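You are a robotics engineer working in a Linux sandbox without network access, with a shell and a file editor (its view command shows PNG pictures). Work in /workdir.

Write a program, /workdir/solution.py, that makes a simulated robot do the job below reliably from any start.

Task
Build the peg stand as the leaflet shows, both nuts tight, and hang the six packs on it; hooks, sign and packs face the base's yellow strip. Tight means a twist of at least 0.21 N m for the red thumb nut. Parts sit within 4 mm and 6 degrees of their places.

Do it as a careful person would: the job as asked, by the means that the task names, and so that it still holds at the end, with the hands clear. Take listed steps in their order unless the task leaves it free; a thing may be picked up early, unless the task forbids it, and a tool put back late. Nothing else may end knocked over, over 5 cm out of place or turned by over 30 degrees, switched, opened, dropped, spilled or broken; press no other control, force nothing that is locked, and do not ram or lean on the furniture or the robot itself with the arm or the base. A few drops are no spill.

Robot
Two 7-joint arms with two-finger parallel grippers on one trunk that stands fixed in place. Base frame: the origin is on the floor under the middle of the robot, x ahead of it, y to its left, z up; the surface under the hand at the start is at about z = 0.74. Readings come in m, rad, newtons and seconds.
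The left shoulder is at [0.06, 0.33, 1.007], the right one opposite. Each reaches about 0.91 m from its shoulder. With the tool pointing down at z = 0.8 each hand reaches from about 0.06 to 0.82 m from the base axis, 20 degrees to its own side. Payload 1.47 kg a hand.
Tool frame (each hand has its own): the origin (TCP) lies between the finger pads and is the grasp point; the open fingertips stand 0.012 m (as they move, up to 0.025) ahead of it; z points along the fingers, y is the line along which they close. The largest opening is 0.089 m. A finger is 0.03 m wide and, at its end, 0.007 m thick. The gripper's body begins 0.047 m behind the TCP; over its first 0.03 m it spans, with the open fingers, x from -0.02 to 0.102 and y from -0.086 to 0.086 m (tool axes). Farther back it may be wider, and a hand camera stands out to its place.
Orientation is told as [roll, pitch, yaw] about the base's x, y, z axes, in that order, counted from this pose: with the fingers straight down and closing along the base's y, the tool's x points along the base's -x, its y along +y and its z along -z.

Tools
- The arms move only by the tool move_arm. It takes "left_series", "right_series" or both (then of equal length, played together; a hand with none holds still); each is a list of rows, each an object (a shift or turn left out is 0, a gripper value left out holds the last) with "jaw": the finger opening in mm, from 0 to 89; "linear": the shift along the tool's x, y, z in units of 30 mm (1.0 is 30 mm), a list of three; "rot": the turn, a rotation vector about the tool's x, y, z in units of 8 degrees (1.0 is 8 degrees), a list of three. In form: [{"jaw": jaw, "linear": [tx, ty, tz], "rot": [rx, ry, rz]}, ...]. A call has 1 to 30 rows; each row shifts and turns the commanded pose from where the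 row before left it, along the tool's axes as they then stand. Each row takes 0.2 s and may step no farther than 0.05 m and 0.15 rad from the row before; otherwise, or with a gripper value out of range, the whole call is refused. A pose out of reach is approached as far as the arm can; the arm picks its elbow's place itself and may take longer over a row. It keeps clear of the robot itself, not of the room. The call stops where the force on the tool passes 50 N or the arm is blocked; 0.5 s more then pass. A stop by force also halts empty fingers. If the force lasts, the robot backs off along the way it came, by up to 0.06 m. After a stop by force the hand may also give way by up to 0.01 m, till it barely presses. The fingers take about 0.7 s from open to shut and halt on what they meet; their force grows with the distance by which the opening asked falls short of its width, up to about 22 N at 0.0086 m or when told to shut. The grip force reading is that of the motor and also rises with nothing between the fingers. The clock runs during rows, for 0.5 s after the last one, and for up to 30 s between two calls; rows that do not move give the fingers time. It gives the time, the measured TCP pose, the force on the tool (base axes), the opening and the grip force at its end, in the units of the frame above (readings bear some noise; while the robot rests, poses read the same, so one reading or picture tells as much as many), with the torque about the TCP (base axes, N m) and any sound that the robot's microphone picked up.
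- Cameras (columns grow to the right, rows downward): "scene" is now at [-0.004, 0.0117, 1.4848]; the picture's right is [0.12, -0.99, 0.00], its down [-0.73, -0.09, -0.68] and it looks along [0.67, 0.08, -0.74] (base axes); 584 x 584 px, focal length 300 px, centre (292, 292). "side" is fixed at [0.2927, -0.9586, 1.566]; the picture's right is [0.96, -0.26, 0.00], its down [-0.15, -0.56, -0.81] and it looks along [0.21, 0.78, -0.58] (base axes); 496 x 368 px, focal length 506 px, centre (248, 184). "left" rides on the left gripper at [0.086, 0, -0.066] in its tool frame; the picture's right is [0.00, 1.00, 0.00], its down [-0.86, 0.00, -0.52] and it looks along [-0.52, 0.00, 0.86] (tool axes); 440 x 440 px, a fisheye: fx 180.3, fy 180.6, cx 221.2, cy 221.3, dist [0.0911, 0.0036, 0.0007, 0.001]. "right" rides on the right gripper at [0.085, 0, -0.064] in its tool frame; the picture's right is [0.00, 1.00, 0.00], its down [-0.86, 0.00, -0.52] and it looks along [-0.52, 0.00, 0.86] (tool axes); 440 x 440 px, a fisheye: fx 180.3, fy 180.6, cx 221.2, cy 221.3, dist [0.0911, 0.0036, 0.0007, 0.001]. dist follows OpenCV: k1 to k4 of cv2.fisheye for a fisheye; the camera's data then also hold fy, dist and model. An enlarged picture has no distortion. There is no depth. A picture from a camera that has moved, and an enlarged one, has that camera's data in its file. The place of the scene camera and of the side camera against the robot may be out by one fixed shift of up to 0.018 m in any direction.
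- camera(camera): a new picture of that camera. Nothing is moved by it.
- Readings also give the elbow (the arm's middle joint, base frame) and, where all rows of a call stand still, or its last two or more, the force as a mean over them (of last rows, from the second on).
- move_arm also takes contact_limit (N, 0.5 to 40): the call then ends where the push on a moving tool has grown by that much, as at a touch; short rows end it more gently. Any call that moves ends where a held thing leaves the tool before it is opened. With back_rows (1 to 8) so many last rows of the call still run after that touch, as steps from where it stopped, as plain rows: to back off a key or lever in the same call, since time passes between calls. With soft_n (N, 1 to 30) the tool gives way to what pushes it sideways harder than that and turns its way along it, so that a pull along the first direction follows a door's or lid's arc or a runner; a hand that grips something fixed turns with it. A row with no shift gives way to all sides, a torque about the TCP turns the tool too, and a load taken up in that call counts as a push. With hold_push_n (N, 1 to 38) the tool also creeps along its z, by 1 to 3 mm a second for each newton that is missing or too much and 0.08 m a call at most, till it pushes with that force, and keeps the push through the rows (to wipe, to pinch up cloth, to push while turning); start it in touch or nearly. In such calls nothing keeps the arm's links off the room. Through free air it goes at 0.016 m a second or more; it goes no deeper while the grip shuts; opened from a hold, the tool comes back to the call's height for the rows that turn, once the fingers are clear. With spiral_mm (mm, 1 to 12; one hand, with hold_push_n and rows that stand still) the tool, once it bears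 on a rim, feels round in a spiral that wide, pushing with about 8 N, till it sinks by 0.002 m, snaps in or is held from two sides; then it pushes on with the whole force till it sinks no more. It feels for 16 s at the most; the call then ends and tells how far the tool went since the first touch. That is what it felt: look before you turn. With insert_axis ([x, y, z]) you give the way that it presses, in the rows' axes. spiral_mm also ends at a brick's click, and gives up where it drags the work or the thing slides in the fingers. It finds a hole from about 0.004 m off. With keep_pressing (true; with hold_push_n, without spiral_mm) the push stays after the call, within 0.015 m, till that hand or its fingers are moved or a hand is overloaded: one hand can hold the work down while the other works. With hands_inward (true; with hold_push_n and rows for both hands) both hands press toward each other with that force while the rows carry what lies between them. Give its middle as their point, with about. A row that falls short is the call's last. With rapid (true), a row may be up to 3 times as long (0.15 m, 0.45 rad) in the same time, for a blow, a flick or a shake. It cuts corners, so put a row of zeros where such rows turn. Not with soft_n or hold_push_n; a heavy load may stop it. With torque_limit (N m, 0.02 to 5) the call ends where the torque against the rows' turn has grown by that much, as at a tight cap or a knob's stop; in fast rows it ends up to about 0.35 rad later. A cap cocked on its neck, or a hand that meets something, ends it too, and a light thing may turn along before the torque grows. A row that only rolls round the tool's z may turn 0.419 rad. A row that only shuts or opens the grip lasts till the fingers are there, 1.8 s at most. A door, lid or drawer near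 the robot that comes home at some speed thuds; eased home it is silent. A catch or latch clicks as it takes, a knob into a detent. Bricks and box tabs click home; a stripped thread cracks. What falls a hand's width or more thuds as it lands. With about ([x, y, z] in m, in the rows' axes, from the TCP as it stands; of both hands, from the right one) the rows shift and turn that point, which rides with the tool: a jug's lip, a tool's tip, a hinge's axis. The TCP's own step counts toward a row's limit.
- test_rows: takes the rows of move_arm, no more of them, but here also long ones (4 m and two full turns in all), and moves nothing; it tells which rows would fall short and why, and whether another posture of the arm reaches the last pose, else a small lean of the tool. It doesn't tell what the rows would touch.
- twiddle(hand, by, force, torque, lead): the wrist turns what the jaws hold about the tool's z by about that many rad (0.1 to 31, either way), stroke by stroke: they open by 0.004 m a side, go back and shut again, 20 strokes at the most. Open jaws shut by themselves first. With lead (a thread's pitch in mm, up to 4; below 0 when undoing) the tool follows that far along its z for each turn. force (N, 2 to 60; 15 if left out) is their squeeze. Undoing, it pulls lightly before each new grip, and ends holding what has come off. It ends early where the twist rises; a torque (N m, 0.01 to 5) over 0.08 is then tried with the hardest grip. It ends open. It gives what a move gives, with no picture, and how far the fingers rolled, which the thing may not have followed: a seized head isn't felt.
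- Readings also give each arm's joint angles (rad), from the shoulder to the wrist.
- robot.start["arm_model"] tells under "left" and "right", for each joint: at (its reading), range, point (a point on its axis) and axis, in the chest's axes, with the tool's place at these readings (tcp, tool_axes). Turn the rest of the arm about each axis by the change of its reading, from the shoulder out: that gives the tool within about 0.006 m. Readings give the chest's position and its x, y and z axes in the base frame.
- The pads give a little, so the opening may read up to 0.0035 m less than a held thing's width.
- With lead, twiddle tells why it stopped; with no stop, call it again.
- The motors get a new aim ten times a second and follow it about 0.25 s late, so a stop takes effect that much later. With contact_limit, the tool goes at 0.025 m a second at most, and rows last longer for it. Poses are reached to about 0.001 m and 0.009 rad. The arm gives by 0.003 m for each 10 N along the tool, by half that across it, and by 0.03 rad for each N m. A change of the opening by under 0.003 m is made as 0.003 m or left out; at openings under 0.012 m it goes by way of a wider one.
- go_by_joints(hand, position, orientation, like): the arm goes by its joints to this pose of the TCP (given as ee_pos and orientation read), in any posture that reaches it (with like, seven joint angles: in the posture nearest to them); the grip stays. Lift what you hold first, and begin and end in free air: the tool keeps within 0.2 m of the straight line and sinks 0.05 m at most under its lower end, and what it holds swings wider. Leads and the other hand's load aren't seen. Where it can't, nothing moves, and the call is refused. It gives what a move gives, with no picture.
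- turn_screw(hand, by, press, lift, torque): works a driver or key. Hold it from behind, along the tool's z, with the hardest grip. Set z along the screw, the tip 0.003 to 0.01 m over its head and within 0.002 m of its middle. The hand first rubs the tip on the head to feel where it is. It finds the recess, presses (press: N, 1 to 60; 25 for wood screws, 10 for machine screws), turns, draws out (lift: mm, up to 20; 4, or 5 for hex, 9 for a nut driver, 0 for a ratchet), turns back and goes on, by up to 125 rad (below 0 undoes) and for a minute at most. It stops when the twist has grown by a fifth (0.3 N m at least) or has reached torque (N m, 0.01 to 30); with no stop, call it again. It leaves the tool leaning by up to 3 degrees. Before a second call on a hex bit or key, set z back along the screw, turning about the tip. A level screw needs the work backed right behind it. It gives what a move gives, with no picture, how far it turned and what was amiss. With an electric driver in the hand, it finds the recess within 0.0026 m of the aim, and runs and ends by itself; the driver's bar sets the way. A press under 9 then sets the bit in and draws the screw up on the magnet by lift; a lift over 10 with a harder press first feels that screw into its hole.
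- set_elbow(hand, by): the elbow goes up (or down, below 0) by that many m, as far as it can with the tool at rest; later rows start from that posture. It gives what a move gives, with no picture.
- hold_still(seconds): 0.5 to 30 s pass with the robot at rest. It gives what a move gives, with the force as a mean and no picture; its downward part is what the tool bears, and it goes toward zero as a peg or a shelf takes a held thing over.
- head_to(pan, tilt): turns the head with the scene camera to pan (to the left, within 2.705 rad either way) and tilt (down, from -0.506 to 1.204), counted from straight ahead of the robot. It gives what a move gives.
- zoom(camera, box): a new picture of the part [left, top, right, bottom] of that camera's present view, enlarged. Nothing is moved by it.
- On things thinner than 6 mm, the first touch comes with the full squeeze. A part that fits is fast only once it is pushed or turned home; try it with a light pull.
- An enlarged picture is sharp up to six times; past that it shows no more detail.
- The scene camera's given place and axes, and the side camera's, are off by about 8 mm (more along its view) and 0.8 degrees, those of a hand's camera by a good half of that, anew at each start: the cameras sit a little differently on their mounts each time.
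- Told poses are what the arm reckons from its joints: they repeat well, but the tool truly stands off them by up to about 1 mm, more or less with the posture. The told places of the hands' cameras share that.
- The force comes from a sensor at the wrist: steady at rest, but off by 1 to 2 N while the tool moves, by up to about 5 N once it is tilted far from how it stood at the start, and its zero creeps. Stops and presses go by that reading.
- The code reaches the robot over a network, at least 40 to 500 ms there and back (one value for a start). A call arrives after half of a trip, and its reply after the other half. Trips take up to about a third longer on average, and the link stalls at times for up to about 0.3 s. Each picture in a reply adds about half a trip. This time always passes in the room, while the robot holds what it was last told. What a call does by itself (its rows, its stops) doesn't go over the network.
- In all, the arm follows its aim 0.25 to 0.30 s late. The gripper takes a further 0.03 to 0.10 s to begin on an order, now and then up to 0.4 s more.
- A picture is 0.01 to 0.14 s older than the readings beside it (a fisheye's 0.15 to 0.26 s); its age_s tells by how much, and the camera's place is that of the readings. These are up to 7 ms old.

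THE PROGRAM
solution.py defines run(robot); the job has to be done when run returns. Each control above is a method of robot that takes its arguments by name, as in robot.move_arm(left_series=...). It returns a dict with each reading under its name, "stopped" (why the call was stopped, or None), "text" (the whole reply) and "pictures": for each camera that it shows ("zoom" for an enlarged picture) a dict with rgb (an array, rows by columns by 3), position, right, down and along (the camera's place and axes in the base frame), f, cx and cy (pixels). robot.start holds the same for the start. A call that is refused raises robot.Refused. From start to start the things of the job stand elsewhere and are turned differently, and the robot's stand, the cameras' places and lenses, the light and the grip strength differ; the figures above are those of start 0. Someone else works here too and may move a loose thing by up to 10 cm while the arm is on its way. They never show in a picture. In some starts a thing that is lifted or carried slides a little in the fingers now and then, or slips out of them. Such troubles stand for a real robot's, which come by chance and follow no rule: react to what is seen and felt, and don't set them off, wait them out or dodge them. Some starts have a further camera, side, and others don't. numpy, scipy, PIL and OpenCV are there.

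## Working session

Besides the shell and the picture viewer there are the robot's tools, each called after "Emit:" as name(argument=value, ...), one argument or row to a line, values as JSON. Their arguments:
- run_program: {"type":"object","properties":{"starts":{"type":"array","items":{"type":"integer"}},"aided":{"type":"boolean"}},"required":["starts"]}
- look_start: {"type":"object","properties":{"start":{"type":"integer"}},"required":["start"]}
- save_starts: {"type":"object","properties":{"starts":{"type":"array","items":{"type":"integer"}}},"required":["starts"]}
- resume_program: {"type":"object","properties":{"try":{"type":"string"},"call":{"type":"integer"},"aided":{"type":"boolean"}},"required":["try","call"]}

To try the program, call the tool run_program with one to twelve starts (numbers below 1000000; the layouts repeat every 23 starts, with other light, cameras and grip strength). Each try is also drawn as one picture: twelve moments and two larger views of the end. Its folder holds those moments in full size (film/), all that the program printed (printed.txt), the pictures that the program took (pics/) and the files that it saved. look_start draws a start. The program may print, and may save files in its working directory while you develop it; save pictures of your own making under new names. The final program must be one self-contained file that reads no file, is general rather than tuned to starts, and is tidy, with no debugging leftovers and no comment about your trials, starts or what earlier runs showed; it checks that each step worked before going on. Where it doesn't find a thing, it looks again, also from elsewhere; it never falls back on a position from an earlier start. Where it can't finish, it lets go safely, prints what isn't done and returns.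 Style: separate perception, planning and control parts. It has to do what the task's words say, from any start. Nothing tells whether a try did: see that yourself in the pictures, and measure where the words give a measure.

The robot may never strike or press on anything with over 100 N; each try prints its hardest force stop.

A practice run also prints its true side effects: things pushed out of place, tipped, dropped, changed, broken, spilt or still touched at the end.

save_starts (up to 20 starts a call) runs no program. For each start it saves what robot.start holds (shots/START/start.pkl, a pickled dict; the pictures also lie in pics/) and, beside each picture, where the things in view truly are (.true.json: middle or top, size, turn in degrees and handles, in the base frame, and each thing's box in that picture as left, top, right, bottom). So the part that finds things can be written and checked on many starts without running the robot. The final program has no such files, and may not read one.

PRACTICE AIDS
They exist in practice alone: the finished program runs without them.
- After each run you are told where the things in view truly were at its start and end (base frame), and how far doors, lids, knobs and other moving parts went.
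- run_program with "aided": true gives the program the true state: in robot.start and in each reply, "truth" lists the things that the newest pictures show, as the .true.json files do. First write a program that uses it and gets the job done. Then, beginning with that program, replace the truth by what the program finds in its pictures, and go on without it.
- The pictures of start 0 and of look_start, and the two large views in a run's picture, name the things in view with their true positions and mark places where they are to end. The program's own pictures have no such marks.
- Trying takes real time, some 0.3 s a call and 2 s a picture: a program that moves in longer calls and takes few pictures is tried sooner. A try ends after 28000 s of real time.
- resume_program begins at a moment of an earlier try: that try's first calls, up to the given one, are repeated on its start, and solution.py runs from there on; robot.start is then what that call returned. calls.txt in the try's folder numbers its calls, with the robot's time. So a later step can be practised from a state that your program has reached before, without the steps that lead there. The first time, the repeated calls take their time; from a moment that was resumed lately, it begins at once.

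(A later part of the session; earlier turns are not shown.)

```bash
cd /workdir && cp solution.py solution_final_037.py && grep -n -B6 -A8 "except Mishap" solution.py | sed -n 1,70p; grep -n "self.tighten" solution.py; cat > solution.py <<'EOF'
def run(robot):
    print(robot.start['stopped'])
    print(robot.start['text'][:700])
EOF
```

```text
2349-    def park(self):
2350-        """Takes both hands out of the head's view, and undoes the drift of the elbows."""
2351-        for arm in sorted(self.rig.arms, key=lambda arm: -arm.pose[2, 3]):
2352-            try:
2353-                if np.linalg.norm(arm.pose[:3, 3] - parking(arm)[:3, 3]) > 0.02:
2354-                    self.travel(arm, parking(arm))
2355:            except Mishap:
2356-                for _ in range(math.ceil((1.06 - arm.pose[2, 3]) / 0.04)):
2357-                    self.rise(arm, 0.04)
2358-            if arm.pose[2, 3] > 1.03 and (abs(arm.joints[2]) > 0.45 or gap(arm.pose, parking(arm))[0] > 0.02):
2359-                arm.swing_to(parking(arm), plain_posture(arm))
2360-
2361-    def nearest_arm(self, point):
2362-        """The arm on the point's side; the other one is taken out of its way."""
2363-        arm, other = self.rig.arms[::1 if point[1] > 0 else -1]
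--
2662-                handler.mount(arm, slot, hop.target)
2663-            elif hop.onto == 'table':
2664-                handler.set_down(arm, hop.target)
2665-            else:
2666-                handler.carry(arm, hop.target)
2667-                self.shift(plan_hand_over(self.world, self.rig.arms, arm), slot)
2668:        except Mishap:
2669-            if not arm.held or arm.grips_well():
2670-                arm.failures.append(pose @ hop.grip.pose)
2671-            if not any(other.held is part for other in self.rig.arms):
2672-                self.world.missed_grips.append(part.middle)
2673-                self.world.forget(part)
2674-            raise
2675-
2676-    def nudge(self, part):
2449:            self.tighten(arm, slot)
```

Emit:
resume_program(
  try="runs/037_start564",
  call=587,
)

```text
start 564: the program ran to its end; ended at 1491 s after 0 calls; force stops 0; side effects: none; picture: runs/038_start564/film.png
truly, at the start (base frame, m): peg stand base middle [0.719, 0.044, 0.762], turned -83.0 degrees; white post middle [0.696, 0.424, 0.842], turned -77.0 degrees; white post middle [0.716, 0.336, 0.842], turned -77.0 degrees; cross bar middle [0.483, 0.014, 0.748], turned -98.0 degrees; header sign middle [0.576, 0.044, 0.766], turned 86.0 degrees; peg hook middle [0.585, 0.414, 0.775], turned -77.0 degrees; green hand wipes pack middle [0.563, -0.211, 0.798], turned -84.0 degrees; green hand wipes pack middle [0.699, -0.29, 0.798], turned -89.0 degrees; peg hook middle [0.598, 0.356, 0.775], turned -77.0 degrees; pink face wipes pack middle [0.57, -0.301, 0.798], turned -84.0 degrees; pink face wipes pack middle [0.628, -0.206, 0.798], turned -89.0 degrees; peg hook middle [0.611, 0.297, 0.775], turned -77.0 degrees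; blue lens wipes pack middle [0.692, -0.201, 0.798], turned -84.0 degrees; blue lens wipes pack middle [0.635, -0.296, 0.798], turned -89.0 degrees; red thumb nut middle [0.792, 0.45, 0.748], turned -34.0 degrees; red thumb nut middle [0.471, 0.331, 0.754], turned 100.0 degrees
truly, at the end (base frame, m): peg stand base middle [0.57, 0.024, 0.762], turned -103.0 degrees; white post middle [0.638, 0.141, 0.841], turned -104.0 degrees; white post middle [0.58, -0.111, 0.841], turned -13.0 degrees; cross bar middle [0.609, 0.015, 0.903], turned -103.0 degrees; header sign middle [0.61, 0.015, 0.937], turned -103.0 degrees; peg hook middle [0.598, 0.1, 0.904], turned -103.0 degrees; green hand wipes pack middle [0.563, -0.211, 0.798], turned -84.0 degrees; green hand wipes pack middle [0.699, -0.29, 0.798], turned -89.0 degrees; peg hook middle [0.562, -0.055, 0.904], turned -103.0 degrees; pink face wipes pack middle [0.57, -0.301, 0.798], turned -84.0 degrees; pink face wipes pack middle [0.628, -0.206, 0.798], turned -89.0 degrees; peg hook middle [0.58, 0.022, 0.904], turned -103.0 degrees; blue lens wipes pack middle [0.692, -0.201, 0.798], turned -84.0 degrees; blue lens wipes pack middle [0.635, -0.296, 0.798], turned -89.0 degrees; red thumb nut middle [0.638, 0.141, 0.927], turned 17.0 degrees; red thumb nut middle [0.581, -0.111, 0.927], turned 105.0 degrees
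the twist at the wrist rose to the torque asked for
clock: 1490.6
left_ee_pos: [0.4657, 0.5656, 1.0682]
left_orientation: [0.0, 0.002, -0.698]
left_wrist_force: [0.0, 0.6, -0.4]
left_mean force: [0.02, 0.59, -0.37]
left_ft_torque: [-0.09, 0.0, 0.01]
left_grip_width: 0.0404
left_finger_force: 0.0
left_joint angles: [-0.648, -0.033, 0.119, 1.787, 0.002, 1.388, 1.916]
left_elbow: [0.097, 0.3509, 1.3021]
right_ee_pos: [0.5813, -0.1099, 0.9478]
right_orientation: [0.002, -0.004, -2.103]
right_wrist_force: [-1.1, -0.8, 0.1]
right_mean force: [-1.06, -0.82, -0.07]
right_ft_torque: [0.1, -0.17, 0.01]
right_grip_width: 0.0424
right_finger_force: 0.1
right_joint angles: [0.316, 0.339, 0.099, 1.662, -0.04, 1.147, -0.613]
right_elbow: [0.1981, -0.28, 1.2
```

```bash
cd /workdir && cp solution_final_037.py solution.py && rm solution_final_037.py && cmp solution.py runs/037_start576/solution.py && echo "identical to the program that was run"; grep -n "^NUT_TORQUE" solution.py; grep -n "^import\|^from" solution.py; grep -n -i -E "truth|pickle|imwrite|open\(|debug|\btrial|earlier run|start [0-9]|TODO" solution.py; grep -n "print(" solution.py; grep -n "^# " solution.py | head -30; tail -8 solution.py; grep -l "slipped" runs/037_start*/printed.txt | wc -l; cat runs/037_start*/printed.txt | grep -c slipped
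```

```text
identical to the program that was run
2311:NUT_TORQUE, THREAD_PITCH, THREAD_LENGTH = 0.3, 1.0, 6 * MM
6:import collections
7:import contextlib
8:import functools
9:import itertools
10:import math
12:import cv2
13:import numpy as np
14:from scipy.spatial.transform import Rotation
2712:            print(f'{slot.name}: it hangs a little off its place, where the fingers have no room')
2724:                print(f'{slot.name}: {mishap}')
2764:        print(f'Stopped: {reason}')
2768:    print('Not done: ' + ', '.join(slot.name for slot in undone) if undone else 'The peg stand is built and stocked.')
16:# ---------------------------------------------------------------------------
17:# Geometry
18:# ---------------------------------------------------------------------------
301:# ---------------------------------------------------------------------------
302:# Models of the parts, the fixtures and the hand (mm)
303:# ---------------------------------------------------------------------------
601:# ---------------------------------------------------------------------------
602:# Perception: pictures and fitting of shapes to their edges
603:# ---------------------------------------------------------------------------
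605:# Hue, its spread and the least saturation. Rosy is red that may have a glare on it.
1105:# ---------------------------------------------------------------------------
1106:# Perception: what stands where
1107:# ---------------------------------------------------------------------------
1119:# How far off a part may be measured (mm, degrees) when it sits in its place, and when it is on its stud or hook at all.
1377:# How far a held thing is usually off in the fingers, and how far it may be: shift (mm) and pivot (degrees).
1576:# ---------------------------------------------------------------------------
1577:# Planning: reach and routes
1578:# ---------------------------------------------------------------------------
1773:# ---------------------------------------------------------------------------
1774:# Planning: grips, relays and the place of the base
1775:# ---------------------------------------------------------------------------
2140:# ---------------------------------------------------------------------------
2141:# Control: the robot
2142:# ---------------------------------------------------------------------------
2307:# ---------------------------------------------------------------------------
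2308:# Control: handling of the parts
2309:# ---------------------------------------------------------------------------
2581:# ---------------------------------------------------------------------------
2582:# The job
2583:# ---------------------------------------------------------------------------
    try:
        job.run()
    except Exception as reason:
        print(f'Stopped: {reason}')
        job.handler.make_safe()
        job.handler.park()
    undone = job.undone()
    print('Not done: ' + ', '.join(slot.name for slot in undone) if undone else 'The peg stand is built and stocked.')
6
10
```

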